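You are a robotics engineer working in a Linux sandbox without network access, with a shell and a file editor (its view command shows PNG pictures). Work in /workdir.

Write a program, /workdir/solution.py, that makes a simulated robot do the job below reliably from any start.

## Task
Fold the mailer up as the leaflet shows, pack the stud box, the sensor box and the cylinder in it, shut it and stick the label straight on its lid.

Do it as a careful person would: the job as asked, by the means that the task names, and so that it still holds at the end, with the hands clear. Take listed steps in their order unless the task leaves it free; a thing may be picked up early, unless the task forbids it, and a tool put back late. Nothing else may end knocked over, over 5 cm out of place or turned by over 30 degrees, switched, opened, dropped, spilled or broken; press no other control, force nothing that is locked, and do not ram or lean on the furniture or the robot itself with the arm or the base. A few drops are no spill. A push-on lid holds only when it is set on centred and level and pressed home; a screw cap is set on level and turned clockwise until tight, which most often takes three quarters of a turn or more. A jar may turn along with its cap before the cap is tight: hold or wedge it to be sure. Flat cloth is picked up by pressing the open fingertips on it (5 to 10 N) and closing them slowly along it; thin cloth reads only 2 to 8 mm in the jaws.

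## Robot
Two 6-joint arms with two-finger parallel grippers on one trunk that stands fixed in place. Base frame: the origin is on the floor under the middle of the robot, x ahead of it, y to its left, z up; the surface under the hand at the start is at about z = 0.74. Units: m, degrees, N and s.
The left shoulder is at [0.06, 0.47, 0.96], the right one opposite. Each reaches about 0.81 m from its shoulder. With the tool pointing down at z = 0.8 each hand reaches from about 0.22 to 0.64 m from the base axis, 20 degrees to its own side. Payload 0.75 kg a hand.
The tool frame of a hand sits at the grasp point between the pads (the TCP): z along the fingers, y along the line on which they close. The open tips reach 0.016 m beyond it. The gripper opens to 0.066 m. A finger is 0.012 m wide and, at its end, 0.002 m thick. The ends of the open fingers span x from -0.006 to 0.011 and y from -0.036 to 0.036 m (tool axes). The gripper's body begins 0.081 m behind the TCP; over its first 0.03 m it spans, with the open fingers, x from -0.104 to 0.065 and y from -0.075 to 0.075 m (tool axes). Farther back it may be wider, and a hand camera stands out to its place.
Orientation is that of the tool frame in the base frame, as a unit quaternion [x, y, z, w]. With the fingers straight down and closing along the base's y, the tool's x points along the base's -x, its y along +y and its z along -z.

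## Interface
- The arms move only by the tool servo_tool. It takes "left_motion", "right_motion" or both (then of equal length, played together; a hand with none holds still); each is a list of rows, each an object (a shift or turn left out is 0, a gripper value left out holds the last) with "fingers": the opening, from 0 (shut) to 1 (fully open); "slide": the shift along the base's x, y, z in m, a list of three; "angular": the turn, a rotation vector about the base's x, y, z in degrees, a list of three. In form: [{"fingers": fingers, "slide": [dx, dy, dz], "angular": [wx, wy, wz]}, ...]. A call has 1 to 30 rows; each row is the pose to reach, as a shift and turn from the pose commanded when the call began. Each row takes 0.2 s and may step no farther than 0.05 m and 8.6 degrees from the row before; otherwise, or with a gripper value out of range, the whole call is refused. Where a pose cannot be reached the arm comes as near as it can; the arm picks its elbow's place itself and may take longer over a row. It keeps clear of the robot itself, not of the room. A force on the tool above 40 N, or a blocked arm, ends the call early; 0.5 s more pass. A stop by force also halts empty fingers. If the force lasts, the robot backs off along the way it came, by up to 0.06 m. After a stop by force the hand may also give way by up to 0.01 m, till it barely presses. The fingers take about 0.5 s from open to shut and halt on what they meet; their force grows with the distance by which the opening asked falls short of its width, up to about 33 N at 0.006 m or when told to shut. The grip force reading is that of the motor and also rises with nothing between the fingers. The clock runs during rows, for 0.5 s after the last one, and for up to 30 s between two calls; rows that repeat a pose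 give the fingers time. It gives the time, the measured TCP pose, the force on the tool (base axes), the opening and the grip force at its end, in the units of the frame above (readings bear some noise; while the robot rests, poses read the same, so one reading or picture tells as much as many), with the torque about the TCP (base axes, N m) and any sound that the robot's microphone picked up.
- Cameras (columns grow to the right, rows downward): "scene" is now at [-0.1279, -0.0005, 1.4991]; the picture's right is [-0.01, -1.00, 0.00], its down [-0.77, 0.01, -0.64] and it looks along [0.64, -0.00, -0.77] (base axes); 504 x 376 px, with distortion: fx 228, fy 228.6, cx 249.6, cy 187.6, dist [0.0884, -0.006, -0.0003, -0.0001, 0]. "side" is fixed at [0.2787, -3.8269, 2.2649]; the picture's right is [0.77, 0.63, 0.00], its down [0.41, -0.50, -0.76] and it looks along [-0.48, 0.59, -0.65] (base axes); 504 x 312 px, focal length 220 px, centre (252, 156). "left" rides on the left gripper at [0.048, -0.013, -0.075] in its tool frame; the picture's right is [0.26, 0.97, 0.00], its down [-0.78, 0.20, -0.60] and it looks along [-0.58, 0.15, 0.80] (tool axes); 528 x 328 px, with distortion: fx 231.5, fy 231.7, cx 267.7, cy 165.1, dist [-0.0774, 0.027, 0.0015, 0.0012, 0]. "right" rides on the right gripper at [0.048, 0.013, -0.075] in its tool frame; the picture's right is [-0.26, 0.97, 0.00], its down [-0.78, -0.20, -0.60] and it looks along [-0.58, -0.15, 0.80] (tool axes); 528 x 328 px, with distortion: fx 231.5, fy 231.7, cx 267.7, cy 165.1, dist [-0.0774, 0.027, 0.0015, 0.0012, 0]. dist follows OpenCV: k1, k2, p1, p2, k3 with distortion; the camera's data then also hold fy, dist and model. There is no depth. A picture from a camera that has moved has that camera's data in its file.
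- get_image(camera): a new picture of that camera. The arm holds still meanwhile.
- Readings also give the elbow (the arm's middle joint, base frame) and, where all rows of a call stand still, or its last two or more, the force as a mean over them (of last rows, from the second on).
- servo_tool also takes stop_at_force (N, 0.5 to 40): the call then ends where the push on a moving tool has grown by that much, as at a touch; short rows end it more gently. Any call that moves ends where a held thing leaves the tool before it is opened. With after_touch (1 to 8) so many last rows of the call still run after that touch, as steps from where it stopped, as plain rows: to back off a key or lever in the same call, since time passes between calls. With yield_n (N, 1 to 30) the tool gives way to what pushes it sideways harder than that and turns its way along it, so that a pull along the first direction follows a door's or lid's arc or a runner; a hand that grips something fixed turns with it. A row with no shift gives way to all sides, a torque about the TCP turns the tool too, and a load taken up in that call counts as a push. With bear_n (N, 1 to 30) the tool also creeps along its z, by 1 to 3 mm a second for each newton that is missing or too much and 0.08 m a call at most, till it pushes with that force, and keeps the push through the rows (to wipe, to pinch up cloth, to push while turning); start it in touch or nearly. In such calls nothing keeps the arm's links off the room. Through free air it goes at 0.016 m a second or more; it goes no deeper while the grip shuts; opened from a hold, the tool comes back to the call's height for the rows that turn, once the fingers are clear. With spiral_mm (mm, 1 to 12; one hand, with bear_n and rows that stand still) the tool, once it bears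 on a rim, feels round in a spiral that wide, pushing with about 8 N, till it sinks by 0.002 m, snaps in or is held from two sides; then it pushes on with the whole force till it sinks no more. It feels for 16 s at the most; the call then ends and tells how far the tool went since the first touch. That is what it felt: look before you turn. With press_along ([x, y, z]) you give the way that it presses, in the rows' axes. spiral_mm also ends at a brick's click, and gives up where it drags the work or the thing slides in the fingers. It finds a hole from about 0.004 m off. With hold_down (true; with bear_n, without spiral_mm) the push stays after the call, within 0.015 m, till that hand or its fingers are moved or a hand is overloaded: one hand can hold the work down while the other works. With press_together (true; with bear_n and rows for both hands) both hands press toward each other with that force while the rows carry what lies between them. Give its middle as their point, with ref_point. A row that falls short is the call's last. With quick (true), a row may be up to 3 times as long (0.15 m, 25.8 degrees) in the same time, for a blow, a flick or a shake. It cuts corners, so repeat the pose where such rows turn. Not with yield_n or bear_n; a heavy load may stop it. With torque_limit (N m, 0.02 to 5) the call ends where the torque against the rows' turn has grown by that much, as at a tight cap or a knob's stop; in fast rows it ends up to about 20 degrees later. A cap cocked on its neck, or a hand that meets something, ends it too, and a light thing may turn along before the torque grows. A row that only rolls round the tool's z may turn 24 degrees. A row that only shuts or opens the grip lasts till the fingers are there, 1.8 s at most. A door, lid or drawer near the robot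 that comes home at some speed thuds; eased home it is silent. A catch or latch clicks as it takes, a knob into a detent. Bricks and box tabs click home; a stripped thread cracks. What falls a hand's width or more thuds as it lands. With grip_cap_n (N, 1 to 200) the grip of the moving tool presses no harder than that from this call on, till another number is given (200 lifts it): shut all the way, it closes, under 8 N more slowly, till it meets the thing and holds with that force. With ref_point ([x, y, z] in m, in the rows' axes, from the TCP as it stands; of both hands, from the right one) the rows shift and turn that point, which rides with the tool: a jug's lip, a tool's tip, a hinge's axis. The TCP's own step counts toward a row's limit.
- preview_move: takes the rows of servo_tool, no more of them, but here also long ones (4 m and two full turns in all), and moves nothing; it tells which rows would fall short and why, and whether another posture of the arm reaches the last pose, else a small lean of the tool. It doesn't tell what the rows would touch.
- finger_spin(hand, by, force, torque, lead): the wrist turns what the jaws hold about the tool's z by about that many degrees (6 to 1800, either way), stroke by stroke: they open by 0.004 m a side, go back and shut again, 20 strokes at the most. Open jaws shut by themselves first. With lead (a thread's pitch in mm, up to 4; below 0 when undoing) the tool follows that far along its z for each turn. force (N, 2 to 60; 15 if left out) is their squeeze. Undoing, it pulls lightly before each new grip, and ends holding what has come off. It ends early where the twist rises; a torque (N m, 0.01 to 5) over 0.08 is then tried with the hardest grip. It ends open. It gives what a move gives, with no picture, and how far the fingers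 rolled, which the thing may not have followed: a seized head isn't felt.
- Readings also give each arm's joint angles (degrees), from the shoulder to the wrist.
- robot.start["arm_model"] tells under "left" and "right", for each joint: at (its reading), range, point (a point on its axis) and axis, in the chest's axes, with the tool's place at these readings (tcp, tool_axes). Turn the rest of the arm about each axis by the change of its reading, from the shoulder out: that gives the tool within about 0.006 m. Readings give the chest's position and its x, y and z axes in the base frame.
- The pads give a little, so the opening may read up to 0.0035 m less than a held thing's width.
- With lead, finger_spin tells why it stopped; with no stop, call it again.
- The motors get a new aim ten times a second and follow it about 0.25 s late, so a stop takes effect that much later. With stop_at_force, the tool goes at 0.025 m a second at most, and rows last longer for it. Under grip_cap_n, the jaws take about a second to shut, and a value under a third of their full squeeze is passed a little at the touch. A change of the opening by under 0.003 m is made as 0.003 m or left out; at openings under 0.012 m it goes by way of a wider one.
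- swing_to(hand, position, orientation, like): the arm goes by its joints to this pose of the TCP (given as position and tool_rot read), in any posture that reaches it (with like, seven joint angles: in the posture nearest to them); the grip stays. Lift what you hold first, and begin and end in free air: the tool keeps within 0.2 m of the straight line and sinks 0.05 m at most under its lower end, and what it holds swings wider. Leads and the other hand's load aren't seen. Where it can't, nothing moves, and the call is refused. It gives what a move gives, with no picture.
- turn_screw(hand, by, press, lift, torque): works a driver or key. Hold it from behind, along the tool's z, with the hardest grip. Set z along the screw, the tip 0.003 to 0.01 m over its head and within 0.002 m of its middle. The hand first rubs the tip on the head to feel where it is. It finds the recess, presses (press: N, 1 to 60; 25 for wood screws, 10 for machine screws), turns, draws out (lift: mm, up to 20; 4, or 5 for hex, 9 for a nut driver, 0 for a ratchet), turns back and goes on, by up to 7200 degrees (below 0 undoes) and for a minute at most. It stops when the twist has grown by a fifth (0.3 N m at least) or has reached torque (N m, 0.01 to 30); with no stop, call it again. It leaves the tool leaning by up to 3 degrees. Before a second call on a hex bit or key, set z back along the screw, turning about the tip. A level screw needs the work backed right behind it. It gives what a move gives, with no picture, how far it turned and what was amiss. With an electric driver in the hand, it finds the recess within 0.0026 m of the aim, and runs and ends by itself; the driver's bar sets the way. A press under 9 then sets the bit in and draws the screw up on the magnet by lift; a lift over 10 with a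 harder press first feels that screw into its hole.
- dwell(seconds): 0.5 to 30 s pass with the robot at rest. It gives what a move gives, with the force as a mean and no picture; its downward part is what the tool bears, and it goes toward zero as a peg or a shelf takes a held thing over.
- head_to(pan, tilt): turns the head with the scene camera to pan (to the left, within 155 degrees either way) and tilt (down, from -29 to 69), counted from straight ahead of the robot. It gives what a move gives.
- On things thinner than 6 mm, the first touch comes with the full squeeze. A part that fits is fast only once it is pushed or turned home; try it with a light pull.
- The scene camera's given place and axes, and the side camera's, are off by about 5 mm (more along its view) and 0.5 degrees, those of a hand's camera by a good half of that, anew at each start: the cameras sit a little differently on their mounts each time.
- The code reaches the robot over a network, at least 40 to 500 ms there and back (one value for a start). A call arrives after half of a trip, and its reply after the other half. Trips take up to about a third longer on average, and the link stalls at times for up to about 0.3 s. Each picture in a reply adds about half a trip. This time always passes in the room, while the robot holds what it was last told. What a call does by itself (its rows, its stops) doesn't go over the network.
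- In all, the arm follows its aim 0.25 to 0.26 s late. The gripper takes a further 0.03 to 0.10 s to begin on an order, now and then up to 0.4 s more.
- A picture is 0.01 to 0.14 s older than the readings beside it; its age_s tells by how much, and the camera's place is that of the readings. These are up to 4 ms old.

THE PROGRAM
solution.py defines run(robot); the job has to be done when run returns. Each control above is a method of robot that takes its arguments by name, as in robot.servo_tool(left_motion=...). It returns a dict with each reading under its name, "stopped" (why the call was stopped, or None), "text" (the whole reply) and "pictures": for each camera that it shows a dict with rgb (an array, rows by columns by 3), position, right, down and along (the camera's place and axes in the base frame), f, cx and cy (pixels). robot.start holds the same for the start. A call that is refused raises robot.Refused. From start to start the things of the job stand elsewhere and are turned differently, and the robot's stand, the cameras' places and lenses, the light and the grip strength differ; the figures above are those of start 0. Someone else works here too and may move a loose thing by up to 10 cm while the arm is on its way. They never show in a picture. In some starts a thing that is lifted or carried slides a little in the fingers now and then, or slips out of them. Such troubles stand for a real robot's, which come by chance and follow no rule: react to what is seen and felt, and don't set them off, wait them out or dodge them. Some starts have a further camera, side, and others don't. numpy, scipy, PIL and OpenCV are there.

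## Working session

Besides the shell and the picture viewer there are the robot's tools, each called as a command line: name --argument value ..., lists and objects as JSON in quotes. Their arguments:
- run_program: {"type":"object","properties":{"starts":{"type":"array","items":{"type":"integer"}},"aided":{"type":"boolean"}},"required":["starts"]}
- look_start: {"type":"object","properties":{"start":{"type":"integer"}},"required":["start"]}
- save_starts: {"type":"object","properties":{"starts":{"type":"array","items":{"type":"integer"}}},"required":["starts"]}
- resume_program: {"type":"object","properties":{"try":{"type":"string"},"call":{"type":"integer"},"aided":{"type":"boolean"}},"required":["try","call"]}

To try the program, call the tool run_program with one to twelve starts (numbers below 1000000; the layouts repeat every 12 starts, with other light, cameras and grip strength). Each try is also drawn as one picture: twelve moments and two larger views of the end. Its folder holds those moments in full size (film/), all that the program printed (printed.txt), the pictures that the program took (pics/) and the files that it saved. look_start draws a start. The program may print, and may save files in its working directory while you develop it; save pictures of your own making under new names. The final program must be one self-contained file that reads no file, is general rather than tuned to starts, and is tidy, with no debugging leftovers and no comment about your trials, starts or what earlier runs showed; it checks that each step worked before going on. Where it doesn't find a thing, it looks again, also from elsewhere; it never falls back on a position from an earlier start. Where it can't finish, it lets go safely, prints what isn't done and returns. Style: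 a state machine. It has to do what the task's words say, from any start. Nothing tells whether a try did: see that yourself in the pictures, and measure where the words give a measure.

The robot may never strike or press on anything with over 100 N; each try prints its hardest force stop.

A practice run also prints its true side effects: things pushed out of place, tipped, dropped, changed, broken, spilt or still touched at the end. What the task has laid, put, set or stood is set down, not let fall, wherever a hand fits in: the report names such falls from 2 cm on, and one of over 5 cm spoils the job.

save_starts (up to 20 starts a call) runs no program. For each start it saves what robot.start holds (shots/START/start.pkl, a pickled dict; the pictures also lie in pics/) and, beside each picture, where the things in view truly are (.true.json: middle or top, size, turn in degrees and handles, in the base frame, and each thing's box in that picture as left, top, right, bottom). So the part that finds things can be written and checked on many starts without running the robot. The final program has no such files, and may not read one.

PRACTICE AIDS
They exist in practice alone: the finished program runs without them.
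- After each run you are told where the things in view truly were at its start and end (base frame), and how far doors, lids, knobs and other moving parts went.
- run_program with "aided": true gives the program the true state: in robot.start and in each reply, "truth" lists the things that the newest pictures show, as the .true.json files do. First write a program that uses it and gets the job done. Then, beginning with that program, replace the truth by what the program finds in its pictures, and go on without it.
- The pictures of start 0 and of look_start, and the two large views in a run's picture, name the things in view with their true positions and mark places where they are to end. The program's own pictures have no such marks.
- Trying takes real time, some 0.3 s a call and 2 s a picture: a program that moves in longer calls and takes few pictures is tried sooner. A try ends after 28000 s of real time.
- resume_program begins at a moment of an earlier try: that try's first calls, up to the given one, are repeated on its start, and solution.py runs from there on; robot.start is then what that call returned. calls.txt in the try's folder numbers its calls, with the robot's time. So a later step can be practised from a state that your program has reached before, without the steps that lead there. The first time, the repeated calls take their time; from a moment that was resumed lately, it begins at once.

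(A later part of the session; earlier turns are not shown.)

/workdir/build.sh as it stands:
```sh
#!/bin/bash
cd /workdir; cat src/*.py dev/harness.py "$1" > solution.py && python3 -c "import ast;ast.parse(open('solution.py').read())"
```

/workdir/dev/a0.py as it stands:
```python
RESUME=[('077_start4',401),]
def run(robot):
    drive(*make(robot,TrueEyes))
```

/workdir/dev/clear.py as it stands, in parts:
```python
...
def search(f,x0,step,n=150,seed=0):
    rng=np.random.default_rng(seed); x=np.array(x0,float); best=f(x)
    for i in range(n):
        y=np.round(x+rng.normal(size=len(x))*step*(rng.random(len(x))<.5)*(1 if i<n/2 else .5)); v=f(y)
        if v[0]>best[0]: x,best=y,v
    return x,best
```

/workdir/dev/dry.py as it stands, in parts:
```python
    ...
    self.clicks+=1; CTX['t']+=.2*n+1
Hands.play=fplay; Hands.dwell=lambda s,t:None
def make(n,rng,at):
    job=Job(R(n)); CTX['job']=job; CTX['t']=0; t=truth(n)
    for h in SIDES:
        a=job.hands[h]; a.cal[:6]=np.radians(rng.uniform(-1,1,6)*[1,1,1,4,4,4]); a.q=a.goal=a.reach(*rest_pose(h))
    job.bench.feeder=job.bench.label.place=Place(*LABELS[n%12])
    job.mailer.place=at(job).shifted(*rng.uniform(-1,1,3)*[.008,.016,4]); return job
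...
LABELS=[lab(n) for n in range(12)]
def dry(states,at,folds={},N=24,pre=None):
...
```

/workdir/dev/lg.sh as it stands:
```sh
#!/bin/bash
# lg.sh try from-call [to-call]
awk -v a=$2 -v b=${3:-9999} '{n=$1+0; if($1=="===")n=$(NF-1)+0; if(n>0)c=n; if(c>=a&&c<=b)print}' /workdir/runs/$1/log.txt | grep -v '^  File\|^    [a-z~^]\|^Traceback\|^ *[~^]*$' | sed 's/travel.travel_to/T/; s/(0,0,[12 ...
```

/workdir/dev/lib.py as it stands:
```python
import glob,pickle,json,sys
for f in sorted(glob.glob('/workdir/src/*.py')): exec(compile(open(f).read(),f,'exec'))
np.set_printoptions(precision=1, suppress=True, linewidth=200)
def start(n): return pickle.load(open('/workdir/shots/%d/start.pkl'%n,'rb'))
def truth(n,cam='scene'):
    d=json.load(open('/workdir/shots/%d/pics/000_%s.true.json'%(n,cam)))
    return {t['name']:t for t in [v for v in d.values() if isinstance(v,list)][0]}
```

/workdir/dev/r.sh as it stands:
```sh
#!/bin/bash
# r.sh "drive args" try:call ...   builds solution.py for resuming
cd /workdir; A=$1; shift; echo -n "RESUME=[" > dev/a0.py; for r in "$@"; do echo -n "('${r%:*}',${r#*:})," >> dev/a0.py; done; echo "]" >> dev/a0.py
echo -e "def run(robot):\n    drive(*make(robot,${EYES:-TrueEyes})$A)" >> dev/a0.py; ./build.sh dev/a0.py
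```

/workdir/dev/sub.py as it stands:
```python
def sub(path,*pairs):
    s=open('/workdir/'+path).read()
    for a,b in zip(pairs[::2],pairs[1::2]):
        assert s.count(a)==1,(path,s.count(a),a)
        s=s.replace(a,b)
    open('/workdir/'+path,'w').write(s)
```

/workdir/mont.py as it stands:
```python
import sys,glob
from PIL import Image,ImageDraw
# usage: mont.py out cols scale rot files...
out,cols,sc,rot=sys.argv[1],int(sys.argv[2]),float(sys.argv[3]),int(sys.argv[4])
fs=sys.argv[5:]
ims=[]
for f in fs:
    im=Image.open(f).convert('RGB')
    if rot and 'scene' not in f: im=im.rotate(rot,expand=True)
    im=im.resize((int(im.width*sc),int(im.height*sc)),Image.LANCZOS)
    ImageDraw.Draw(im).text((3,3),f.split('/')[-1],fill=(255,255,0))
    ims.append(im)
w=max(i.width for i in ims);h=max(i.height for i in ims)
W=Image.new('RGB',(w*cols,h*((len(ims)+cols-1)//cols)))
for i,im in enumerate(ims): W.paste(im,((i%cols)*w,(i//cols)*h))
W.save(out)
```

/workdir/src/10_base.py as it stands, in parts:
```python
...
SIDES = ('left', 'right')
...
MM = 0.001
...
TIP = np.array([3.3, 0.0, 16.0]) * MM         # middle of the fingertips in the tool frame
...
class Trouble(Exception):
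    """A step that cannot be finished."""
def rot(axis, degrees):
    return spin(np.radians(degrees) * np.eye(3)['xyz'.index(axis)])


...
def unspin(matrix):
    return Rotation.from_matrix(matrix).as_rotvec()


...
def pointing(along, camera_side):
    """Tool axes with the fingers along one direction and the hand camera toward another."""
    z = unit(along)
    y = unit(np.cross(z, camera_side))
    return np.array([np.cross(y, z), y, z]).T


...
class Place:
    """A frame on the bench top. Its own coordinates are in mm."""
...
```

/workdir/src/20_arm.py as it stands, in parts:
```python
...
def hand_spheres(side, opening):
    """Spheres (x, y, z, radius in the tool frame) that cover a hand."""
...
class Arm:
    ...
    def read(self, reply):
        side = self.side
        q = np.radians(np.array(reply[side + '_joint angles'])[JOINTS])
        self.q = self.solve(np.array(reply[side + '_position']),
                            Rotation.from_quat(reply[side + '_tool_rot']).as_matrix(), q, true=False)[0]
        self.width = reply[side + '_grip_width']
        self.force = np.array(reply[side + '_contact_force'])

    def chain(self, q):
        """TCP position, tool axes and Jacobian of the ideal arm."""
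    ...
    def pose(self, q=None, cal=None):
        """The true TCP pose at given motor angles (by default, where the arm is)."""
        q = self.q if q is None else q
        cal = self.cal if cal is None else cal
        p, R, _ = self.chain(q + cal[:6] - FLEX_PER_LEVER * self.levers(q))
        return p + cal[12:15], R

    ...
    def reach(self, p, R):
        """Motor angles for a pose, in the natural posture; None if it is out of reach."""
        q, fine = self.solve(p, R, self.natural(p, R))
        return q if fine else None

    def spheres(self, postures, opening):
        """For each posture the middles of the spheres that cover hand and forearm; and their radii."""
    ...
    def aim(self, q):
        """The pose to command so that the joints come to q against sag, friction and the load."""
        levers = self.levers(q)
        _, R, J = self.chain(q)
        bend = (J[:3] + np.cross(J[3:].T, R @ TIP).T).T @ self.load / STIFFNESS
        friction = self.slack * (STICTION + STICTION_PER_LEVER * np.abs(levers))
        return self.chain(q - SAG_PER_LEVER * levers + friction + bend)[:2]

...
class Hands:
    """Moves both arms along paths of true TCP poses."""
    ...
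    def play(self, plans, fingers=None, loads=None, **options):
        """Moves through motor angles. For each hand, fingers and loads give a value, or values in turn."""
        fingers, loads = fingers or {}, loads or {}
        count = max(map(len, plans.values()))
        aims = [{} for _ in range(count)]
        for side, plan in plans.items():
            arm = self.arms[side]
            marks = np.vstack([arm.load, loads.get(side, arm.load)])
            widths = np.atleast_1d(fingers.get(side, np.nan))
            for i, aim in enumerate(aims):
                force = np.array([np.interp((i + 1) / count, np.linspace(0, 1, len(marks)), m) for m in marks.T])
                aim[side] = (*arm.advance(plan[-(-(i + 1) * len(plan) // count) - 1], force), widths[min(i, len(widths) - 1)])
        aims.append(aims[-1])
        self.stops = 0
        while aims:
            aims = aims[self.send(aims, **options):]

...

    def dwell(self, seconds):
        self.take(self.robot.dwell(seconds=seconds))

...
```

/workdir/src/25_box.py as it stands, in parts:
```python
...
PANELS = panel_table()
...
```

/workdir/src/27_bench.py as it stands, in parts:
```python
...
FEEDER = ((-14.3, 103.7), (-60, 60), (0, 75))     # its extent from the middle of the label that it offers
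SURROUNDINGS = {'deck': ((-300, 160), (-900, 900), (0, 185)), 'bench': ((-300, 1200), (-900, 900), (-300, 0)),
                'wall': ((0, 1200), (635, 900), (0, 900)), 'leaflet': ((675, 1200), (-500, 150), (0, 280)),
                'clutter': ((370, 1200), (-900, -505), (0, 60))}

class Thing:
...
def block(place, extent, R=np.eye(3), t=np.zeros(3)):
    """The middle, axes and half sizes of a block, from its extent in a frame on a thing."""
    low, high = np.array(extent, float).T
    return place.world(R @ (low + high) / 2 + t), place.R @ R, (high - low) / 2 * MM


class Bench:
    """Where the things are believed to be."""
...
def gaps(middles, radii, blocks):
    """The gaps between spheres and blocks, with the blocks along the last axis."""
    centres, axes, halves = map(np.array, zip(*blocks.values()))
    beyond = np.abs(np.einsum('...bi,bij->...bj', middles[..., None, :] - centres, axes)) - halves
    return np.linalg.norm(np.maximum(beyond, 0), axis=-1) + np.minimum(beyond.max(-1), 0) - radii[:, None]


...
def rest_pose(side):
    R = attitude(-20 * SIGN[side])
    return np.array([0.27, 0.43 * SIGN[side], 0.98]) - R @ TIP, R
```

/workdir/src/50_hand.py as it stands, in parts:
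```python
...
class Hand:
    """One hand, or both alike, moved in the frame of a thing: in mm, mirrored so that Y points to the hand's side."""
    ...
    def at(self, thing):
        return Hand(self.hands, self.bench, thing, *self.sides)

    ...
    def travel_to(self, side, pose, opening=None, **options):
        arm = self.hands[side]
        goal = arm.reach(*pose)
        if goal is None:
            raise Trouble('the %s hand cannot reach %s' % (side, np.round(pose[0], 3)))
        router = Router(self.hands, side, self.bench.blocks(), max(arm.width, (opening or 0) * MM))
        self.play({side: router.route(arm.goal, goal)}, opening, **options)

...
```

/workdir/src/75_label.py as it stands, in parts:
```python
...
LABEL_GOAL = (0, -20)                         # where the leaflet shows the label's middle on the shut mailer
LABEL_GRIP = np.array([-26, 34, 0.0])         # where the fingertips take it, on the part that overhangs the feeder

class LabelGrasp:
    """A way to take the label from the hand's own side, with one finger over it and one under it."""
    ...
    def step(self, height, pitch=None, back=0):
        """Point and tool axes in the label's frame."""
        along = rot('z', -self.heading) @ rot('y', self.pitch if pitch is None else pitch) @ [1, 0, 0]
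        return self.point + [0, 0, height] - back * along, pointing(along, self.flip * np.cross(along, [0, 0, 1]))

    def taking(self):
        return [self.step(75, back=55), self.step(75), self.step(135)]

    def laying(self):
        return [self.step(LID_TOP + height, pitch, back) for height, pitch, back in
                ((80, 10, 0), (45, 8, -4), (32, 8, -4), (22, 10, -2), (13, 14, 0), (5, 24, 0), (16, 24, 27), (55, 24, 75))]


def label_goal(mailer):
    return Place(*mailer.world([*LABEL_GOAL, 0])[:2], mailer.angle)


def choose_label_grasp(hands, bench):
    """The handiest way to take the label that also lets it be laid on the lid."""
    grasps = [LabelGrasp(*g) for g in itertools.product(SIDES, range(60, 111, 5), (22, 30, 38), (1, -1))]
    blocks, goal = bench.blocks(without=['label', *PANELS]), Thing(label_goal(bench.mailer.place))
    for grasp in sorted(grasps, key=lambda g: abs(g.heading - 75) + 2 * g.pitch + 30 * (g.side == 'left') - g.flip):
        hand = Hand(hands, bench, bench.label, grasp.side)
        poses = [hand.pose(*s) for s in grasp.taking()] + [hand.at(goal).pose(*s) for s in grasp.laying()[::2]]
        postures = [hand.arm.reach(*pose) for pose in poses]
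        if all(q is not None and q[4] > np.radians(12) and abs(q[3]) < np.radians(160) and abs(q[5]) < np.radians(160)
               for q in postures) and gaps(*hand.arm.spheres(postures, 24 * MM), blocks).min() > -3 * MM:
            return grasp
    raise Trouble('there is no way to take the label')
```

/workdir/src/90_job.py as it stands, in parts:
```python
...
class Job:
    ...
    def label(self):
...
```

run_program --starts '[4]' --aided true

```text
start 4: the program ran to its end; ended at 7 s after 25 calls; force stops 0; side effects: none; picture: runs/079_start4/film.png
truly, at the start (base frame, m): mailer middle [0.293, 0.146, 0.741], turned -59.0 degrees; stud box middle [0.257, 0.369, 0.749], turned -54.0 degrees; mailer inside top [0.296, 0.148, 0.743], turned -59.0 degrees; sensor box middle [0.321, 0.484, 0.748], turned 52.0 degrees; cylinder middle [0.541, 0.376, 0.748], turned -81.0 degrees; label middle [0.262, -0.262, 0.815], turned -103.0 degrees; mailer right front ear middle [0.28, -0.001, 0.741], turned to -0.0 degrees (shut 90.0, open 0.0); mailer right outer wall middle [0.359, 0.034, 0.741], turned to -0.0 degrees (shut 90.0, open 0.0); mailer right wall top middle [0.377, 0.004, 0.741], turned to 0.0 degrees (shut 90.0, open 0.0); mailer front wall middle [0.217, 0.101, 0.741], turned to 0.0 degrees (shut 90.0, open 0.0); mailer right inner wall middle [0.395, -0.025, 0.741], turned to 0.0 degrees (shut 90.0, open 0.0); mailer right back ear middle [0.428, 0.087, 0.741], turned to 0.0 degrees (shut 90.0, open 0.0); mailer back wall middle [0.368, 0.191, 0.741], turned to -0.0 degrees (shut 90.0, open 0.0); mailer left outer wall middle [0.226, 0.258, 0.741], turned to -0.0 degrees (shut 90.0, open 0.0); mailer right lid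 wing middle [0.499, 0.141, 0.741], turned to 0.0 degrees (shut 90.0, open 0.0); mailer left lid wing middle [0.386, 0.33, 0.741], turned to 0.0 degrees (shut 90.0, open 0.0)
truly, at the end (base frame, m): mailer middle [0.293, 0.146, 0.741], turned -59.0 degrees; stud box middle [0.257, 0.369, 0.749], turned -54.0 degrees; mailer inside top [0.296, 0.148, 0.743], turned -59.0 degrees; sensor box middle [0.321, 0.484, 0.748], turned 52.0 degrees; cylinder middle [0.541, 0.376, 0.748], turned -81.0 degrees; label middle [0.262, -0.262, 0.815], turned -103.0 degrees; label feeder middle [0.305, -0.272, 0.777], turned -103.0 degrees; mailer left lid wing middle [0.386, 0.33, 0.741], turned to 0.0 degrees (shut 90.0, open 0.0); mailer left back ear middle [0.306, 0.293, 0.741], turned to 0.0 degrees (shut 90.0, open 0.0); orange sensor plug middle [0.531, -0.523, 0.765], turned -90.0 degrees; mailer left inner wall middle [0.191, 0.317, 0.741], turned to 0.0 degrees (shut 90.0, open 0.0); mailer left outer wall middle [0.226, 0.258, 0.741], turned to -0.0 degrees (shut 90.0, open 0.0); orange sensor plug middle [0.531, -0.577, 0.765], turned -90.0 degrees; mailer lid middle [0.442, 0.235, 0.741], turned to -0.0 degrees (shut 90.0, open 0.0); mailer tuck flap middle [0.513, 0.278, 0.741], turned to -0.0 degrees (shut 90.0, open 0.0); mailer back wall middle [0.368, 0.191, 0.741], turned to -0.0 degrees (shut 90.0, open 0.0)
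truly, parts that move: mailer right front ear turns from 90 (shut) to 0 (open) degrees: -0 at the start, -0 to -0 on the way, -0 at the end; mailer right outer wall turns from 90 (shut) to 0 (open) degrees: -0 at the start, -0 to -0 on the way, -0 at the end; mailer right wall top turns from 90 (shut) to 0 (open) degrees: 0 at the start, 0 to 0 on the way, 0 at the end; mailer front wall turns from 90 (shut) to 0 (open) degrees: 0 at the start, 0 to 0 on the way, 0 at the end; mailer right inner wall turns from 90 (shut) to 0 (open) degrees: 0 at the start, 0 to 0 on the way, 0 at the end; mailer right back ear turns from 90 (shut) to 0 (open) degrees: 0 at the start, 0 to 0 on the way, 0 at the end; mailer back wall turns from 90 (shut) to 0 (open) degrees: -0 at the start, -0 to -0 on the way, -0 at the end; mailer left outer wall turns from 90 (shut) to 0 (open) degrees: -0 at the start, -0 to -0 on the way, -0 at the end
 model gap -18 [ -7.  29. 146.  71.  70. -85.] 
1 22 115 sphere 20 limit tip x 180 model gap -3 [ -2.  29. 142.  60.  72. -82.] 
1 38 40 sphere 25 limit tip x 75 model gap -261 [ 18.  13. 154. 152.  40. -82.] row is in reach
1 38 55 sphere 25 limit tip x 41 model gap -261 [  9.  12. 156. 125.  44. -77.] row is in reach
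1 38 70 sphere 25 limit tip x 231 model gap -30 [  3.  12. 156. 103.  48. -75.] 
1 38 85 sphere 20 limit tip x 204 model gap -27 [  0.  13. 154.  84.  52. -73.] 
1 38 100 sphere 20 limit tip x 185 model gap -27 [  1.  15. 149.  69.  56. -70.] 
1 38 115 sphere 20 limit tip x 181 model gap -9 [  4.  16. 144.  57.  61. -69.] 
-1 22 40 sphere 25 limit tip x 403 model gap 39 [ 13.  28. 153. 154.  69.  89.] row 5, 6, 7, 8, 9, 10, 11, 12, 13, 14, 15, 16, 17, 18, 19, 2
-1 22 55 sphere 22 limit tip x 377 model gap 39 [  2.  28. 151. 127.  68.  90.] row 5, 6, 7, 8, 9, 10, 11, 12, 13, 14, 15, 16, 17, 18, 19, 2
-1 22 70 sphere 22 limit tip x 356 model gap 36 [ -4.  29. 146. 104.  67.  96.] row 6, 7, 8, 9, 10, 11, 12, 13, 14, 15, 16, 17, 18, 19, 20, 
-1 22 85 sphere 22 limit tip x 330 model gap 36 [ -7.  30. 141.  85.  69. 100.] row 6, 7, 8, 9, 10, 11, 12, 13, 14, 15, 16, 17, 18, 19, 20, 
-1 22 100 sphere 22 limit tip x 296 model gap 36 [ -6.  30. 137.  70.  72. 103.] row 6, 7, 8, 9, 10, 11, 12, 13, 14, 15, 16, 17, 18, 19, 20, 
-1 22 115 sphere 22 limit tip x 219 model gap -3 [ -3.  31. 135.  58.  75. 103.] 
-1 38 40 sphere 25 limit tip x 380 model gap 39 [ 19.  13. 154. 154.  40.  97.] row 5, 6, 7, 8, 9, 10, 11, 12, 13, 14, 15, 16, 17, 18, 19, 2
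-1 38 55 sphere 22 limit tip x 366 model gap 39 [  9.  14. 152. 123.  43. 106.] row 5, 6, 7, 8, 9, 10, 11, 12, 13, 14, 15, 16, 17, 18, 19, 2
-1 38 70 sphere 22 limit tip x 350 model gap 36 [  3.  15. 147.  98.  47. 113.] row 6, 7, 8, 9, 10, 11, 12, 13, 14, 15, 16, 17, 18, 19, 20, 
-1 38 85 sphere 22 limit tip x 328 model gap 36 [  0.  17. 143.  79.  53. 116.] row 6, 7, 8, 9, 10, 11, 12, 13, 14, 15, 16, 17, 18, 19, 20, 
-1 38 100 sphere 22 limit tip x 300 model gap 36 [  0.  19. 139.  65.  59. 116.] row 6, 7, 8, 9, 10, 11, 12, 13, 14, 15, 16, 17, 18, 19, 20, 
-1 38 115 sphere 22 limit tip x 218 model gap -12 [  3.  19. 137.  55.  63. 114.] 
right hand would fall short: row 22, 23, 24, 25, 26, 27, 28, 29, 30 (row 22: the arm would meet the robot's body; short by 0.006 m and 0.0 degrees; no clear posture reaches the last pose from here; it does with the tool turned by [-12.0, 1.0, 8.0] degrees about the base axes)
```

```bash
cd /workdir && head -5 runs/079_start4/printed.txt | cut -c1-120; cat > /tmp/q7.py <<'E'
exec(open('/workdir/dev/dry.py').read().split("if __name__")[0])
for n,l in enumerate(LABELS): print(n,np.round(l,3))
E
python3 /tmp/q7.py
```

```text
1 22 40 sphere 25 limit tip x 333 model gap -27 [ 12.  28. 153. 152.  69. -91.] 
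1 22 55 sphere 25 limit tip x 296 model gap -24 [  1.  28. 154. 127.  69. -92.] 
1 22 70 sphere 25 limit tip x 254 model gap -18 [ -6.  28. 154. 105.  69. -92.] 
1 22 85 sphere 20 limit tip x 208 model gap -24 [ -9.  28. 151.  86.  68. -90.] 
1 22 100 sphere 20 limit tip x 191 model gap -18 [ -7.  29. 146.  71.  70. -85.] 
0 [  0.4  -0.3 -35. ]
1 [  0.4  -0.3 -15. ]
2 [ 0.4 -0.3 -9. ]
3 [  0.5  -0.3 -18. ]
4 [  0.3  -0.3 -13. ]
5 [ 0.4 -0.3  2. ]
6 [ 0.5 -0.3 37. ]
7 [ 0.3 -0.3  8. ]
8 [ 0.5 -0.3 16. ]
9 [ 0.3 -0.3  2. ]
10 [  0.4  -0.3 -36. ]
11 [ 0.3 -0.3  8. ]
```

```bash
cd /workdir && cat > dev/e30.py <<'E'
def run(robot):
    H=Hands(robot); b=Bench(); out=[]
    hand=Hand(H,b,Thing(Place(.3,0,0)),'right'); a=H['right']
    hand.travel_to('right',rest_pose('right'),26)
    def rows(poses):
        p0,R0=a.sent
        return [{'slide':(p-p0).tolist(),'angular':np.degrees(unspin(R@R0.T)).tolist()} for p,R in poses]
    for heading,pitch in ((87,22),(87,34),(105,22)):
      for z in (.815,.875):
        s=''
        for y in (-.24,-.28,-.31,-.34,-.37,-.40):
            flip=1
            along=rot('z',heading)@rot('y',pitch)@[1,0,0]; R=pointing(along,-flip*np.cross(along,[0,0,1]))
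            S=hand_spheres('right',.026); reach=((S[:,:3]-TIP)@R.T)[:,0]-S[:,3]; x0=.16-reach.min()+.036
            q=a.reach(np.array([x0,y,z])-R@TIP,R)
            if q is None: s+=' none'; continue
            P=[a.chain(a.q+(q-a.q)*f)[:2] for f in np.linspace(0,1,7)[1:]]+[(np.array([x0-.003*k,y,z])-R@TIP,R) for k in range(1,25)]
            t=robot.preview_move(right_motion=rows(P))['text']; m=re.search(r'row (\d+)',t)
            k=int(m[1])-6 if m else 99
            s+=' y%.2f:%d(%d)%s'%(y,(x0-.003*k)*1000,36-3*k,'' if 'body' in t else '?')
        print(heading,pitch,z,s)
E
./build.sh dev/e30.py
```

```text
(no output)
```

resume_program --try "079_start4" --call 1

```text
start 4: the program ran to its end; ended at 9 s after 37 calls; force stops 0; side effects: none; picture: runs/080_start4/film.png
truly, at the start (base frame, m): mailer middle [0.293, 0.146, 0.741], turned -59.0 degrees; stud box middle [0.257, 0.369, 0.749], turned -54.0 degrees; mailer inside top [0.296, 0.148, 0.743], turned -59.0 degrees; sensor box middle [0.321, 0.484, 0.748], turned 52.0 degrees; cylinder middle [0.541, 0.376, 0.748], turned -81.0 degrees; label middle [0.262, -0.262, 0.815], turned -103.0 degrees; mailer right front ear middle [0.28, -0.001, 0.741], turned to -0.0 degrees (shut 90.0, open 0.0); mailer right outer wall middle [0.359, 0.034, 0.741], turned to -0.0 degrees (shut 90.0, open 0.0); mailer right wall top middle [0.377, 0.004, 0.741], turned to 0.0 degrees (shut 90.0, open 0.0); mailer front wall middle [0.217, 0.101, 0.741], turned to 0.0 degrees (shut 90.0, open 0.0); mailer right inner wall middle [0.395, -0.025, 0.741], turned to 0.0 degrees (shut 90.0, open 0.0); mailer right back ear middle [0.428, 0.087, 0.741], turned to 0.0 degrees (shut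 90.0, open 0.0); mailer back wall middle [0.368, 0.191, 0.741], turned to -0.0 degrees (shut 90.0, open 0.0); mailer left outer wall middle [0.226, 0.258, 0.741], turned to -0.0 degrees (shut 90.0, open 0.0); mailer right lid wing middle [0.499, 0.141, 0.741], turned to 0.0 degrees (shut 90.0, open 0.0); mailer left lid wing middle [0.386, 0.33, 0.741], turned to 0.0 degrees (shut 90.0, open 0.0)
truly, at the end (base frame, m): mailer middle [0.293, 0.146, 0.741], turned -59.0 degrees; stud box middle [0.257, 0.369, 0.749], turned -54.0 degrees; mailer inside top [0.296, 0.148, 0.743], turned -59.0 degrees; sensor box middle [0.321, 0.484, 0.748], turned 52.0 degrees; cylinder middle [0.541, 0.376, 0.748], turned -81.0 degrees; label middle [0.262, -0.262, 0.815], turned -103.0 degrees; label feeder middle [0.305, -0.272, 0.777], turned -103.0 degrees; mailer left lid wing middle [0.386, 0.33, 0.741], turned to 0.0 degrees (shut 90.0, open 0.0); mailer left back ear middle [0.306, 0.293, 0.741], turned to 0.0 degrees (shut 90.0, open 0.0); mailer left inner wall middle [0.191, 0.317, 0.741], turned to 0.0 degrees (shut 90.0, open 0.0); orange sensor plug middle [0.531, -0.523, 0.765], turned -90.0 degrees; mailer left outer wall middle [0.226, 0.258, 0.741], turned to -0.0 degrees (shut 90.0, open 0.0); orange sensor plug middle [0.531, -0.577, 0.765], turned -90.0 degrees; mailer lid middle [0.442, 0.235, 0.741], turned to -0.0 degrees (shut 90.0, open 0.0); mailer tuck flap middle [0.513, 0.278, 0.741], turned to -0.0 degrees (shut 90.0, open 0.0); mailer back wall middle [0.368, 0.191, 0.741], turned to -0.0 degrees (shut 90.0, open 0.0)
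truly, parts that move: mailer right front ear turns from 90 (shut) to 0 (open) degrees: -0 at the start, -0 to -0 on the way, -0 at the end; mailer right outer wall turns from 90 (shut) to 0 (open) degrees: -0 at the start, -0 to -0 on the way, -0 at the end; mailer right wall top turns from 90 (shut) to 0 (open) degrees: 0 at the start, 0 to 0 on the way, 0 at the end; mailer front wall turns from 90 (shut) to 0 (open) degrees: 0 at the start, 0 to 0 on the way, 0 at the end; mailer right inner wall turns from 90 (shut) to 0 (open) degrees: 0 at the start, 0 to 0 on the way, 0 at the end; mailer right back ear turns from 90 (shut) to 0 (open) degrees: 0 at the start, 0 to 0 on the way, 0 at the end; mailer back wall turns from 90 (shut) to 0 (open) degrees: -0 at the start, -0 to -0 on the way, -0 at the end; mailer left outer wall turns from 90 (shut) to 0 (open) degrees: -0 at the start, -0 to -0 on the way, -0 at the end
87 22 0.815  y-0.24:205(-24) y-0.28:205(-24) y-0.31:214(-15) y-0.34:229(0) y-0.37:232(3) y-0.40:232(3)
87 22 0.875  y-0.24:-31(-261)? y-0.28:-31(-261)? y-0.31:-31(-261)? y-0.34:-31(-261)? y-0.37:193(-36) y-0.40:193(-36)
87 34 0.815  y-0.24:204(-24) y-0.28:201(-27) y-0.31:201(-27) y-0.34:219(-9) y-0.37:228(0) y-0.40:225(-3)
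87 34 0.875  y-0.24:-32(-261)? y-0.28:-32(-261)? y-0.31:-32(-261)? y-0.34:-32(-261)? y-0.37:-32(-261)? y-0.40:-32(-261)?
105 22 0.815  y-0.24:182(-18) y-0.28:182(-18) y-0.31:194(-6) y-0.34:203(3) y-0.37:203(3) y-0.40:206(6)
105 22 0.875  y-0.24:-60(-261)? y-0.28:-60(-261)? y-0.31:-60(-261)? y-0.34:167(-33) y-0.37:170(-30) y-0.40:170(-30)
```

```bash
cd /workdir && python3 - <<'E'
exec(open('dev/sub.py').read())
sub('src/27_bench.py',"""SURROUNDINGS = {'deck': ((-300, 160), (-900, 900), (0, 185)), 'bench': ((-300, 1200), (-900, 900), (-300, 0)),
""","""SURROUNDINGS = {'deck': ((-300, 160), (-900, 900), (0, 185)), 'bench': ((-300, 1200), (-900, 900), (-300, 0)),
                'left base': ((0, 180), (380, 560), (0, 170)), 'right base': ((0, 180), (-560, -380), (0, 170)),
""")
sub('src/20_arm.py',"""    def dwell(self, seconds):""","""    def allows(self, side, postures):
        \"\"\"Whether the robot would let an arm go through these postures."""+'"""'+"""
        arm = self.arms[side]
        aims = [arm.aim(q) for q in [*np.linspace(arm.goal, postures[0], 7)[1:-1], *postures]]
        rows = [{'slide': (p - arm.sent[0]).tolist(), 'angular': np.degrees(unspin(R @ arm.sent[1].T)).tolist()} for p, R in aims]
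        return 'fall short' not in self.robot.preview_move(**{side + '_motion': rows})['text']

    def dwell(self, seconds):""")
s=open('src/75_label.py').read()
s=s[:s.index('def choose_label_grasp')]+'''def choose_label_grasp(hands, bench):
    """The roomiest way to take the label that also lets it be laid on the lid."""
    blocks = bench.blocks(without=['label', 'deck', 'left base', 'right base', 'lid', 'flap'])
    goal, options = Thing(label_goal(bench.mailer.place)), []
    for grasp in [LabelGrasp(*g) for g in itertools.product(SIDES, range(40, 116, 5), (22, 30, 38), (1, -1))]:
        hand = Hand(hands, bench, bench.label, grasp.side)
        poses = [hand.pose(*s) for s in grasp.taking()]
        poses += [(p - [5 * MM, 0, 0], R) for p, R in poses[::-1]] + [hand.at(goal).pose(*s) for s in grasp.laying()[::2]]
        postures = list(itertools.takewhile(lambda q: q is not None, (hand.arm.reach(*pose) for pose in poses)))
        if len(postures) == len(poses) and all(q[4] > np.radians(12) and max(abs(q[[3, 5]])) < np.radians(160) for q in postures):
            middles, radii = hand.arm.spheres(postures[:3] + postures[6:], 24 * MM)
            room = gaps(middles, radii, blocks).min() / MM
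            options.append((min(room, 6) - abs(grasp.heading - 75) / 20 - grasp.pitch / 4 - 3 * (grasp.side == 'left')
                            + grasp.flip / 2, room, grasp, postures[:6]))
    for _, room, grasp, postures in sorted(options, key=lambda option: -option[0]):
        if room > -4 and hands.allows(grasp.side, postures):
            return grasp
    raise Trouble('there is no way to take the label')
'''
s=s.replace("self.step(75, back=55)","self.step(75, back=42)").replace("[-26, 34, 0.0]","[-28, 36, 0.0]")
open('src/75_label.py','w').write(s)
E
cat > dev/e31.py <<'E'
LAB={4:(.262,-.262,-13)}
def run(robot):
    H=Hands(robot); b=Bench()
    for s in SIDES: Hand(H,b,Thing(),s).travel_to(s,rest_pose(s),66)
    b.mailer.place=Place(.355,.08,0); b.folds.update({n:90 for n in PANELS})
    al=Hands.allows; N=[0]
    def cnt(s,*a): N[0]+=1; return al(s,*a)
    Hands.allows=cnt
    for n,l in enumerate(LABELS):
        b.feeder=b.label.place=Place(*l); N[0]=0
        try:
            g=choose_label_grasp(H,b); hand=Hand(H,b,b.label,g.side); B=b.blocks(['label','deck','right base','lid','flap'])
            G=gaps(*hand.arm.spheres([hand.arm.reach(*hand.pose(*s)) for s in g.taking()],.024),B).min((0,1))
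            print(n,b.feeder,g.side,g.heading,g.pitch,g.flip,'previews',N[0],list(B)[G.argmin()],round(G.min()*1000))
        except Trouble as e: print(n,e)
E
python3 - <<'E' >> /workdir/dev/e31.py
exec(open('/workdir/dev/dry.py').read().split("if __name__")[0])
print('LABELS=',[tuple(map(float,l)) for l in LABELS])
E
cd /workdir; ./build.sh dev/e31.py
```

```text
(no output)
```

resume_program --try "079_start4" --call 1

```text
start 4: the program ran to its end; ended at 8 s after 2 calls; force stops 0; side effects: none; picture: runs/081_start4/film.png
truly, at the start (base frame, m): mailer middle [0.293, 0.146, 0.741], turned -59.0 degrees; stud box middle [0.257, 0.369, 0.749], turned -54.0 degrees; mailer inside top [0.296, 0.148, 0.743], turned -59.0 degrees; sensor box middle [0.321, 0.484, 0.748], turned 52.0 degrees; cylinder middle [0.541, 0.376, 0.748], turned -81.0 degrees; label middle [0.262, -0.262, 0.815], turned -103.0 degrees; mailer right front ear middle [0.28, -0.001, 0.741], turned to -0.0 degrees (shut 90.0, open 0.0); mailer right outer wall middle [0.359, 0.034, 0.741], turned to -0.0 degrees (shut 90.0, open 0.0); mailer right wall top middle [0.377, 0.004, 0.741], turned to 0.0 degrees (shut 90.0, open 0.0); mailer front wall middle [0.217, 0.101, 0.741], turned to 0.0 degrees (shut 90.0, open 0.0); mailer right inner wall middle [0.395, -0.025, 0.741], turned to 0.0 degrees (shut 90.0, open 0.0); mailer right back ear middle [0.428, 0.087, 0.741], turned to 0.0 degrees (shut 90.0, open 0.0); mailer back wall middle [0.368, 0.191, 0.741], turned to -0.0 degrees (shut 90.0, open 0.0); mailer left outer wall middle [0.226, 0.258, 0.741], turned to -0.0 degrees (shut 90.0, open 0.0); mailer right lid wing middle [0.499, 0.141, 0.741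], turned to 0.0 degrees (shut 90.0, open 0.0); mailer left lid wing middle [0.386, 0.33, 0.741], turned to 0.0 degrees (shut 90.0, open 0.0)
truly, at the end (base frame, m): mailer middle [0.293, 0.146, 0.741], turned -59.0 degrees; stud box middle [0.257, 0.369, 0.749], turned -54.0 degrees; mailer inside top [0.296, 0.148, 0.743], turned -59.0 degrees; sensor box middle [0.321, 0.484, 0.748], turned 52.0 degrees; cylinder middle [0.541, 0.376, 0.748], turned -81.0 degrees; label middle [0.262, -0.262, 0.815], turned -103.0 degrees; label feeder middle [0.305, -0.272, 0.777], turned -103.0 degrees; mailer left back ear middle [0.306, 0.293, 0.741], turned to 0.0 degrees (shut 90.0, open 0.0); mailer left inner wall middle [0.191, 0.317, 0.741], turned to 0.0 degrees (shut 90.0, open 0.0); mailer left lid wing middle [0.386, 0.33, 0.741], turned to 0.0 degrees (shut 90.0, open 0.0); mailer left outer wall middle [0.226, 0.258, 0.741], turned to -0.0 degrees (shut 90.0, open 0.0); orange sensor plug middle [0.531, -0.523, 0.765], turned -90.0 degrees; mailer back wall middle [0.368, 0.191, 0.741], turned to -0.0 degrees (shut 90.0, open 0.0); mailer lid middle [0.442, 0.235, 0.741], turned to -0.0 degrees (shut 90.0, open 0.0); orange sensor plug middle [0.531, -0.577, 0.765], turned -90.0 degrees; mailer tuck flap middle [0.513, 0.278, 0.741], turned to -0.0 degrees (shut 90.0, open 0.0)
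truly, parts that move: mailer right front ear turns from 90 (shut) to 0 (open) degrees: -0 at the start, -0 to -0 on the way, -0 at the end; mailer right outer wall turns from 90 (shut) to 0 (open) degrees: -0 at the start, -0 to -0 on the way, -0 at the end; mailer right wall top turns from 90 (shut) to 0 (open) degrees: 0 at the start, 0 to 0 on the way, 0 at the end; mailer front wall turns from 90 (shut) to 0 (open) degrees: 0 at the start, 0 to 0 on the way, 0 at the end; mailer right inner wall turns from 90 (shut) to 0 (open) degrees: 0 at the start, 0 to 0 on the way, 0 at the end; mailer right back ear turns from 90 (shut) to 0 (open) degrees: 0 at the start, 0 to 0 on the way, 0 at the end; mailer back wall turns from 90 (shut) to 0 (open) degrees: -0 at the start, -0 to -0 on the way, -0 at the end; mailer left outer wall turns from 90 (shut) to 0 (open) degrees: -0 at the start, -0 to -0 on the way, -0 at the end
0 there is no way to take the label
1 there is no way to take the label
2 there is no way to take the label
3 there is no way to take the label
4 there is no way to take the label
5 there is no way to take the label
6 there is no way to take the label
7 there is no way to take the label
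8 there is no way to take the label
9 there is no way to take the label
10 there is no way to take the label
11 there is no way to take the label
```

```bash
cd /workdir && python3 - <<'E'
exec(open('dev/sub.py').read())
sub('src/75_label.py',"""            middles, radii = hand.arm.spheres(postures[:3] + postures[6:], 24 * MM)
            room = gaps(middles, radii, blocks).min() / MM
""","""            room = min(gaps(*hand.arm.spheres(postures[:3], 24 * MM), blocks).min(),
                       gaps(*hand.arm.spheres(postures[6:], 0), blocks)[:, 10:].min()) / MM
""")
sub('dev/dry.py',"Hands.play=fplay;","""def fallows(self,side,qs):
    P=Place(0,0,0); return gaps(*self[side].spheres(np.array(qs)-self[side].cal[:6],.026),dict(a=block(P,((-300,142),(-900,900),(0,160))),b=block(P,((0,168),(-550,-390),(0,160))))).min()>0
Hands.allows=fallows; Hands.play=fplay;""")
E
cat > /tmp/q8.py <<'E'
exec(open('/workdir/dev/dry.py').read().split("if __name__")[0])
import time
for n in range(12):
    job=make(n,np.random.default_rng(n),lambda j:Place(.355,.08,0)); b=job.bench; H=job.hands; b.folds.update({n:90 for n in PANELS}); t=time.time()
    try:
        g=choose_label_grasp(H,b); hand=Hand(H,b,b.label,g.side); B=b.blocks(['label','deck','right base','lid','flap'])
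        G=gaps(*hand.arm.spheres([hand.arm.reach(*hand.pose(*s)) for s in g.taking()],.024),B).min((0,1))
        print(n,b.feeder,g.side,g.heading,g.pitch,g.flip,list(B)[G.argmin()],round(G.min()*1000),'%.1fs'%(time.time()-t))
    except Trouble as e: print(n,e)
E
python3 /tmp/q8.py
```

```text
0 (0.4440, -0.2530, -35.0) right 75 22 1 feeder 9 3.4s
1 (0.4090, -0.2900, -15.0) right 80 22 1 feeder 8 3.3s
2 (0.4490, -0.2860, -9.0) right 75 22 1 feeder 10 3.3s
3 (0.4820, -0.2700, -18.0) right 75 22 1 feeder 10 3.2s
4 (0.2620, -0.2620, -13.0) left 85 22 1 feeder 7 3.7s
5 (0.3930, -0.2630, 2.0) right 75 22 1 feeder 10 3.4s
6 (0.5290, -0.2990, 37.0) right 75 30 -1 clutter 13 2.8s
7 (0.3290, -0.2810, 8.0) right 75 22 1 feeder 9 3.4s
8 (0.4910, -0.3030, 16.0) right 75 30 1 feeder 11 3.4s
9 (0.3110, -0.3250, 2.0) right 75 22 1 feeder 9 3.1s
10 (0.4120, -0.2660, -36.0) right 90 22 -1 feeder 6 3.1s
11 (0.2820, -0.2760, 8.0) right 75 22 1 feeder 9 3.8s
```

```bash
cd /workdir && sed -i "s/- 3 \* (grasp.side == 'left')/- 8 * (grasp.side == 'left')/" src/75_label.py && sed -i 's/for n in range(12):/for n in (4,16,28,40,11,23):/; s/make(n,/make(n%12,/' /tmp/q8.py && python3 /tmp/q8.py; dev/r.sh "" 078_start4:509
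```

```text
4 (0.2620, -0.2620, -13.0) left 85 22 1 feeder 7 3.4s
16 (0.2620, -0.2620, -13.0) left 85 22 1 feeder 7 3.2s
28 (0.2620, -0.2620, -13.0) left 85 22 1 feeder 7 3.4s
40 (0.2620, -0.2620, -13.0) left 85 22 1 feeder 7 3.4s
11 (0.2820, -0.2760, 8.0) right 75 22 1 feeder 9 3.9s
23 (0.2820, -0.2760, 8.0) right 75 22 1 feeder 9 3.8s
```

resume_program --try "078_start4" --call 509 --aided true

```text
start 4: the program ran to its end; ended at 903 s after 48 calls; force stops 1, the hardest at 45 N; side effects: spares label feed tipped; spares label is still touched; spares label feed is still touched; picture: runs/082_start4/film.png
truly, at the start (base frame, m): mailer middle [0.293, 0.146, 0.741], turned -59.0 degrees; stud box middle [0.257, 0.369, 0.749], turned -54.0 degrees; mailer inside top [0.296, 0.148, 0.743], turned -59.0 degrees; sensor box middle [0.321, 0.484, 0.748], turned 52.0 degrees; cylinder middle [0.541, 0.376, 0.748], turned -81.0 degrees; label middle [0.262, -0.262, 0.815], turned -103.0 degrees; mailer right front ear middle [0.28, -0.001, 0.741], turned to -0.0 degrees (shut 90.0, open 0.0); mailer right outer wall middle [0.359, 0.034, 0.741], turned to -0.0 degrees (shut 90.0, open 0.0); mailer right wall top middle [0.377, 0.004, 0.741], turned to 0.0 degrees (shut 90.0, open 0.0); mailer front wall middle [0.217, 0.101, 0.741], turned to 0.0 degrees (shut 90.0, open 0.0); mailer right inner wall middle [0.395, -0.025, 0.741], turned to 0.0 degrees (shut 90.0, open 0.0); mailer right back ear middle [0.428, 0.087, 0.741], turned to 0.0 degrees (shut 90.0, open 0.0); mailer back wall middle [0.368, 0.191, 0.741], turned to -0.0 degrees (shut 90.0, open 0.0); mailer left outer wall middle [0.226, 0.258, 0.741], turned to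 -0.0 degrees (shut 90.0, open 0.0); mailer right lid wing middle [0.499, 0.141, 0.741], turned to 0.0 degrees (shut 90.0, open 0.0); mailer left lid wing middle [0.386, 0.33, 0.741], turned to 0.0 degrees (shut 90.0, open 0.0)
truly, at the end (base frame, m): label middle [0.27, -0.235, 0.858], turned -94.0 degrees; label feeder middle [0.298, -0.267, 0.82], turned -94.0 degrees; mailer right wall top middle [0.359, -0.014, 0.805], turned to 79.2 degrees (shut 90.0, open 0.0); mailer right outer wall middle [0.359, -0.018, 0.773], turned to 89.7 degrees (shut 90.0, open 0.0); mailer right inner wall middle [0.359, -0.011, 0.775], turned to 100.0 degrees (shut 90.0, open 0.0); mailer left wall top middle [0.351, 0.176, 0.805], turned to 86.4 degrees (shut 90.0, open 0.0); mailer left outer wall middle [0.351, 0.179, 0.773], turned to 89.6 degrees (shut 90.0, open 0.0); mailer left inner wall middle [0.352, 0.172, 0.774], turned to 92.9 degrees (shut 90.0, open 0.0); mailer front wall middle [0.299, 0.078, 0.773], turned to 89.2 degrees (shut 90.0, open 0.0); mailer lid middle [0.356, 0.081, 0.802], turned to 91.2 degrees (shut 90.0, open 0.0); orange sensor plug middle [0.531, -0.577, 0.765], turned -90.0 degrees
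truly, parts that move: mailer right front ear turns from 90 (shut) to 0 (open) degrees: -0 at the start, -0 to -0 on the way, -0 at the end; mailer right outer wall turns from 90 (shut) to 0 (open) degrees: -0 at the start, -0 to 89.7 on the way, 89.7 at the end; mailer right wall top turns from 90 (shut) to 0 (open) degrees: 0 at the start, 0 to 79.5 on the way, 79.2 at the end; mailer front wall turns from 90 (shut) to 0 (open) degrees: 0 at the start, 0 to 90.3 on the way, 89.2 at the end; mailer right inner wall turns from 90 (shut) to 0 (open) degrees: 0 at the start, 0 to 100 on the way, 100 at the end; mailer right back ear turns from 90 (shut) to 0 (open) degrees: 0 at the start, 0 to 89.5 on the way, 89.5 at the end; mailer back wall turns from 90 (shut) to 0 (open) degrees: -0 at the start, -0 to 91.2 on the way, 91.2 at the end; mailer left outer wall turns from 90 (shut) to 0 (open) degrees: -0 at the start, -0 to 89.6 on the way, 89.6 at the end
label@509 FAIL@554 Trouble('a move was cut short (stopped in row 4 (right hand): the force on the tool passed its limit at 45 N (the readings are from after the stop); the commanded pose is now the measured one)') t=903 real=84
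```

```bash
cd /workdir && W=170 dev/lg.sh 082_start4 509; ls runs/082_start4/pics | tail -12;  python3 mont.py /tmp/m.png 2 1 0 $(ls runs/082_start4/pics/*.png | tail -7 | grep -v left)
```

```text
=== label call 509 t=0
510 label.travel_to m ba=91 fl=88 fr=89 Lbe=90 Lfe=90 Li=93 Lo=90 Lt=86 Lw=95 li=91 Rbe=90 Rfe=90 Ri=100 Ro=90 Rt=79 Rw=95 | l(-74,351,238)e(2,-1,-2)f(4,-1,0)w66
511 label.travel_to m  | r(-105,-509,240)e(1,-1,0)f(5,1,1)w66
   label (0.2652, -0.2620, -13.0)
   [513] right hand would fall short: row 5, 6, 7, 8, 9, 10, 11 (row 5: the arm would meet the robot's body; short by 0.011 m and 13.0 degrees; no clear posture reaches t
   [514] right hand would fall short: row 4, 5, 6, 7, 8, 9, 10, 11 (row 4: the arm would meet the robot's body; short by 0.01 m and 14.0 degrees; no clear posture reaches
   [515] right hand would fall short: row 4, 5, 6, 7, 8, 9, 10, 11 (row 4: the arm would meet the robot's body; short by 0.028 m and 35.0 degrees; no clear posture reache
   [516] right hand would fall short: row 5, 6, 7, 8, 9, 10, 11 (row 5: the arm would meet the robot's body; short by 0.007 m and 8.0 degrees; no clear posture reaches th
   [517] right hand would fall short: row 6, 7, 8, 9, 10, 11 (row 6: the arm would meet the robot's body; short by 0.025 m and 17.0 degrees; no clear posture reaches the 
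   [518] right hand would fall short: row 5, 6, 7, 8, 9, 10, 11 (row 5: the arm would meet the robot's body; short by 0.015 m and 36.0 degrees; no clear posture reaches t
   [519] right hand would fall short: row 4, 5, 6, 7, 8, 9, 10, 11 (row 4: the arm would meet the robot's body; short by 0.009 m and 7.0 degrees; no clear posture reaches
   [520] right hand would fall short: row 6, 7, 8, 10, 11 (row 6: the arm would meet the robot's body; short by 0.016 m and 11.0 degrees; no clear posture reaches the las
   [521] right hand would fall short: row 4, 5, 6, 7, 8, 9, 10, 11 (row 4: the arm would meet the robot's body; short by 0.002 m and 3.0 degrees; no clear posture reaches
   [522] right hand would fall short: row 5, 6, 7, 8, 9, 10, 11 (row 5: the arm would meet the robot's body; short by 0.015 m and 36.0 degrees; no clear posture reaches t
   [523] right hand would fall short: row 5, 6, 7, 10, 11 (row 5: the arm would meet the robot's body; short by 0.003 m and 3.0 degrees; no clear posture reaches the last
   [524] right hand would fall short: row 6, 7, 8, 10, 11 (row 6: the arm would meet the robot's body; short by 0.018 m and 9.0 degrees; no clear posture reaches the last
   [525] right hand would fall short: row 5, 6, 7, 8, 9, 10, 11 (row 5: the arm would meet the robot's body; short by 0.014 m and 29.0 degrees; no clear posture reaches t
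   [526] right hand would fall short: row 6, 7, 8, 10, 11 (row 6: the arm would meet the robot's body; short by 0.009 m and 4.0 degrees; no clear posture reaches the last
   [527] right hand would fall short: row 5, 6, 7, 8, 9, 10, 11 (row 5: the arm would meet the robot's body; short by 0.015 m and 7.0 degrees; no clear posture reaches th
   [528] right hand would fall short: row 6, 7, 10, 11 (row 6: the arm would meet the robot's body; short by 0.005 m and 4.0 degrees; no clear posture reaches the last po
   [529] right hand would fall short: row 5, 6, 7, 8, 9, 10, 11 (row 5: the arm would meet the robot's body; short by 0.017 m and 36.0 degrees; no clear posture reaches t
   [530] right hand would fall short: row 5, 6, 7, 8, 9, 10, 11 (row 5: the arm would meet the robot's body; short by 0.014 m and 29.0 degrees; no clear posture reaches t
   [531] right hand would fall short: row 5, 6, 7, 8, 9, 10, 11 (row 5: the arm would meet the robot's body; short by 0.014 m and 29.0 degrees; no clear posture reaches t
   [532] right hand would fall short: row 6, 11 (row 6: the arm would meet the robot's body; short by 0.012 m and 11.0 degrees; no clear posture reaches the last pose fro
   [533] right hand would fall short: row 5, 6, 7, 8, 9, 10, 11 (row 5: the arm would meet the robot's body; short by 0.011 m and 21.0 degrees; no clear posture reaches t
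   [534] right hand would fall short: row 6, 10, 11 (row 6: the arm would meet the robot's body; short by 0.003 m and 2.0 degrees; no clear posture reaches the last pose 
   [535] right hand would fall short: row 6, 7, 8, 10, 11 (row 6: the arm would meet the robot's body; short by 0.041 m and 16.0 degrees; no clear posture reaches the las
   [536] right hand would fall short: row 5, 6, 7, 8, 9, 10, 11 (row 5: the arm would meet the robot's body; short by 0.011 m and 21.0 degrees; no clear posture reaches t
   [537] right hand would fall short: row 11 (row 11: the arm would meet the robot's body; short by 0.005 m and 0.0 degrees; no clear posture reaches the last pose from h
   [538] right hand would fall short: row 6, 11 (row 6: the arm would meet the robot's body; short by 0.006 m and 5.0 degrees; no clear posture reaches the last pose from
   [539] right hand would fall short: row 5, 6, 7, 8, 9, 10, 11 (row 5: the arm would meet the robot's body; short by 0.01 m and 20.0 degrees; no clear posture reaches th
   [540] right hand would fall short: row 5, 6, 7, 8, 9, 10, 11 (row 5: the arm would meet the robot's body; short by 0.007 m and 12.0 degrees; no clear posture reaches t
   [541] every row is in reach
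542 T !r:deck -10 !r:right base -20 m  | r(-147,-401,102)e(-0,-2,1)f(2,0,2)w26
   label (0.2652, -0.2620, -13.0)
545 drive.label !r:deck -9 !r:right base -24 m  | r(-147,-391,94)e(-1,-0,1)f(-0,-1,2)w26
546 settle.settle !r:deck -9 !r:right base -24 m  | r(-146,-391,92)e(-1,-0,-1)f(-2,1,3)w26
547 settle.settle !r:deck -9 !r:right base -24 m  | r(-145,-389,94)e(0,1,1)f(-1,-0,-3)w26
548 settle.settle !r:deck -9 !r:right base -24 m  | r(-144,-391,94)e(2,-1,1)f(-2,1,0)w26
549 drive.label !r:deck -7 !r:right base -18 m  | r(-141,-367,74)e(0,-0,-1)f(-3,-1,2)w26
550 label.grip !r:deck -5 !r:right base -5 m  | r(-143,-368,70)e(-2,-1,-5)f(-4,-2,0)w11
551 drive.label !r:deck -6 !r:right base -5 m  | r(-145,-369,129)e(-4,-2,-6)f(3,2,-19)w4
   held {'side': 'right', 'heading': 95, 'pitch': 38, 'flip': 1, 'point': array([-28.,  36.,   0.])} [ -7.3   0.4 110. ] 4.0 25
   [554] stops so far: 1, the hardest at 45 N
   [554] stopped in row 4 (right hand): the force on the tool passed its limit at 45 N (the readings are from after the stop); the commanded pose is now the measured one
554 T m  | l(-76,352,238)e(-0,-0,-2)f(0,1,-0)w66 r(-123,-341,149)e(-0,-0,-0)f(-3,-5,4)w2
<run_path>.Trouble: a move was cut short (stopped in row 4 (right hand): the force on the tool passed its limit at 45 N (the readings are from after the stop); the comman
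603_scene.json
603_scene.png
611_right.json
611_right.png
612_scene.json
612_scene.png
614_scene.json
614_scene.png
615_left.json
615_left.png
616_right.json
616_right.png
```

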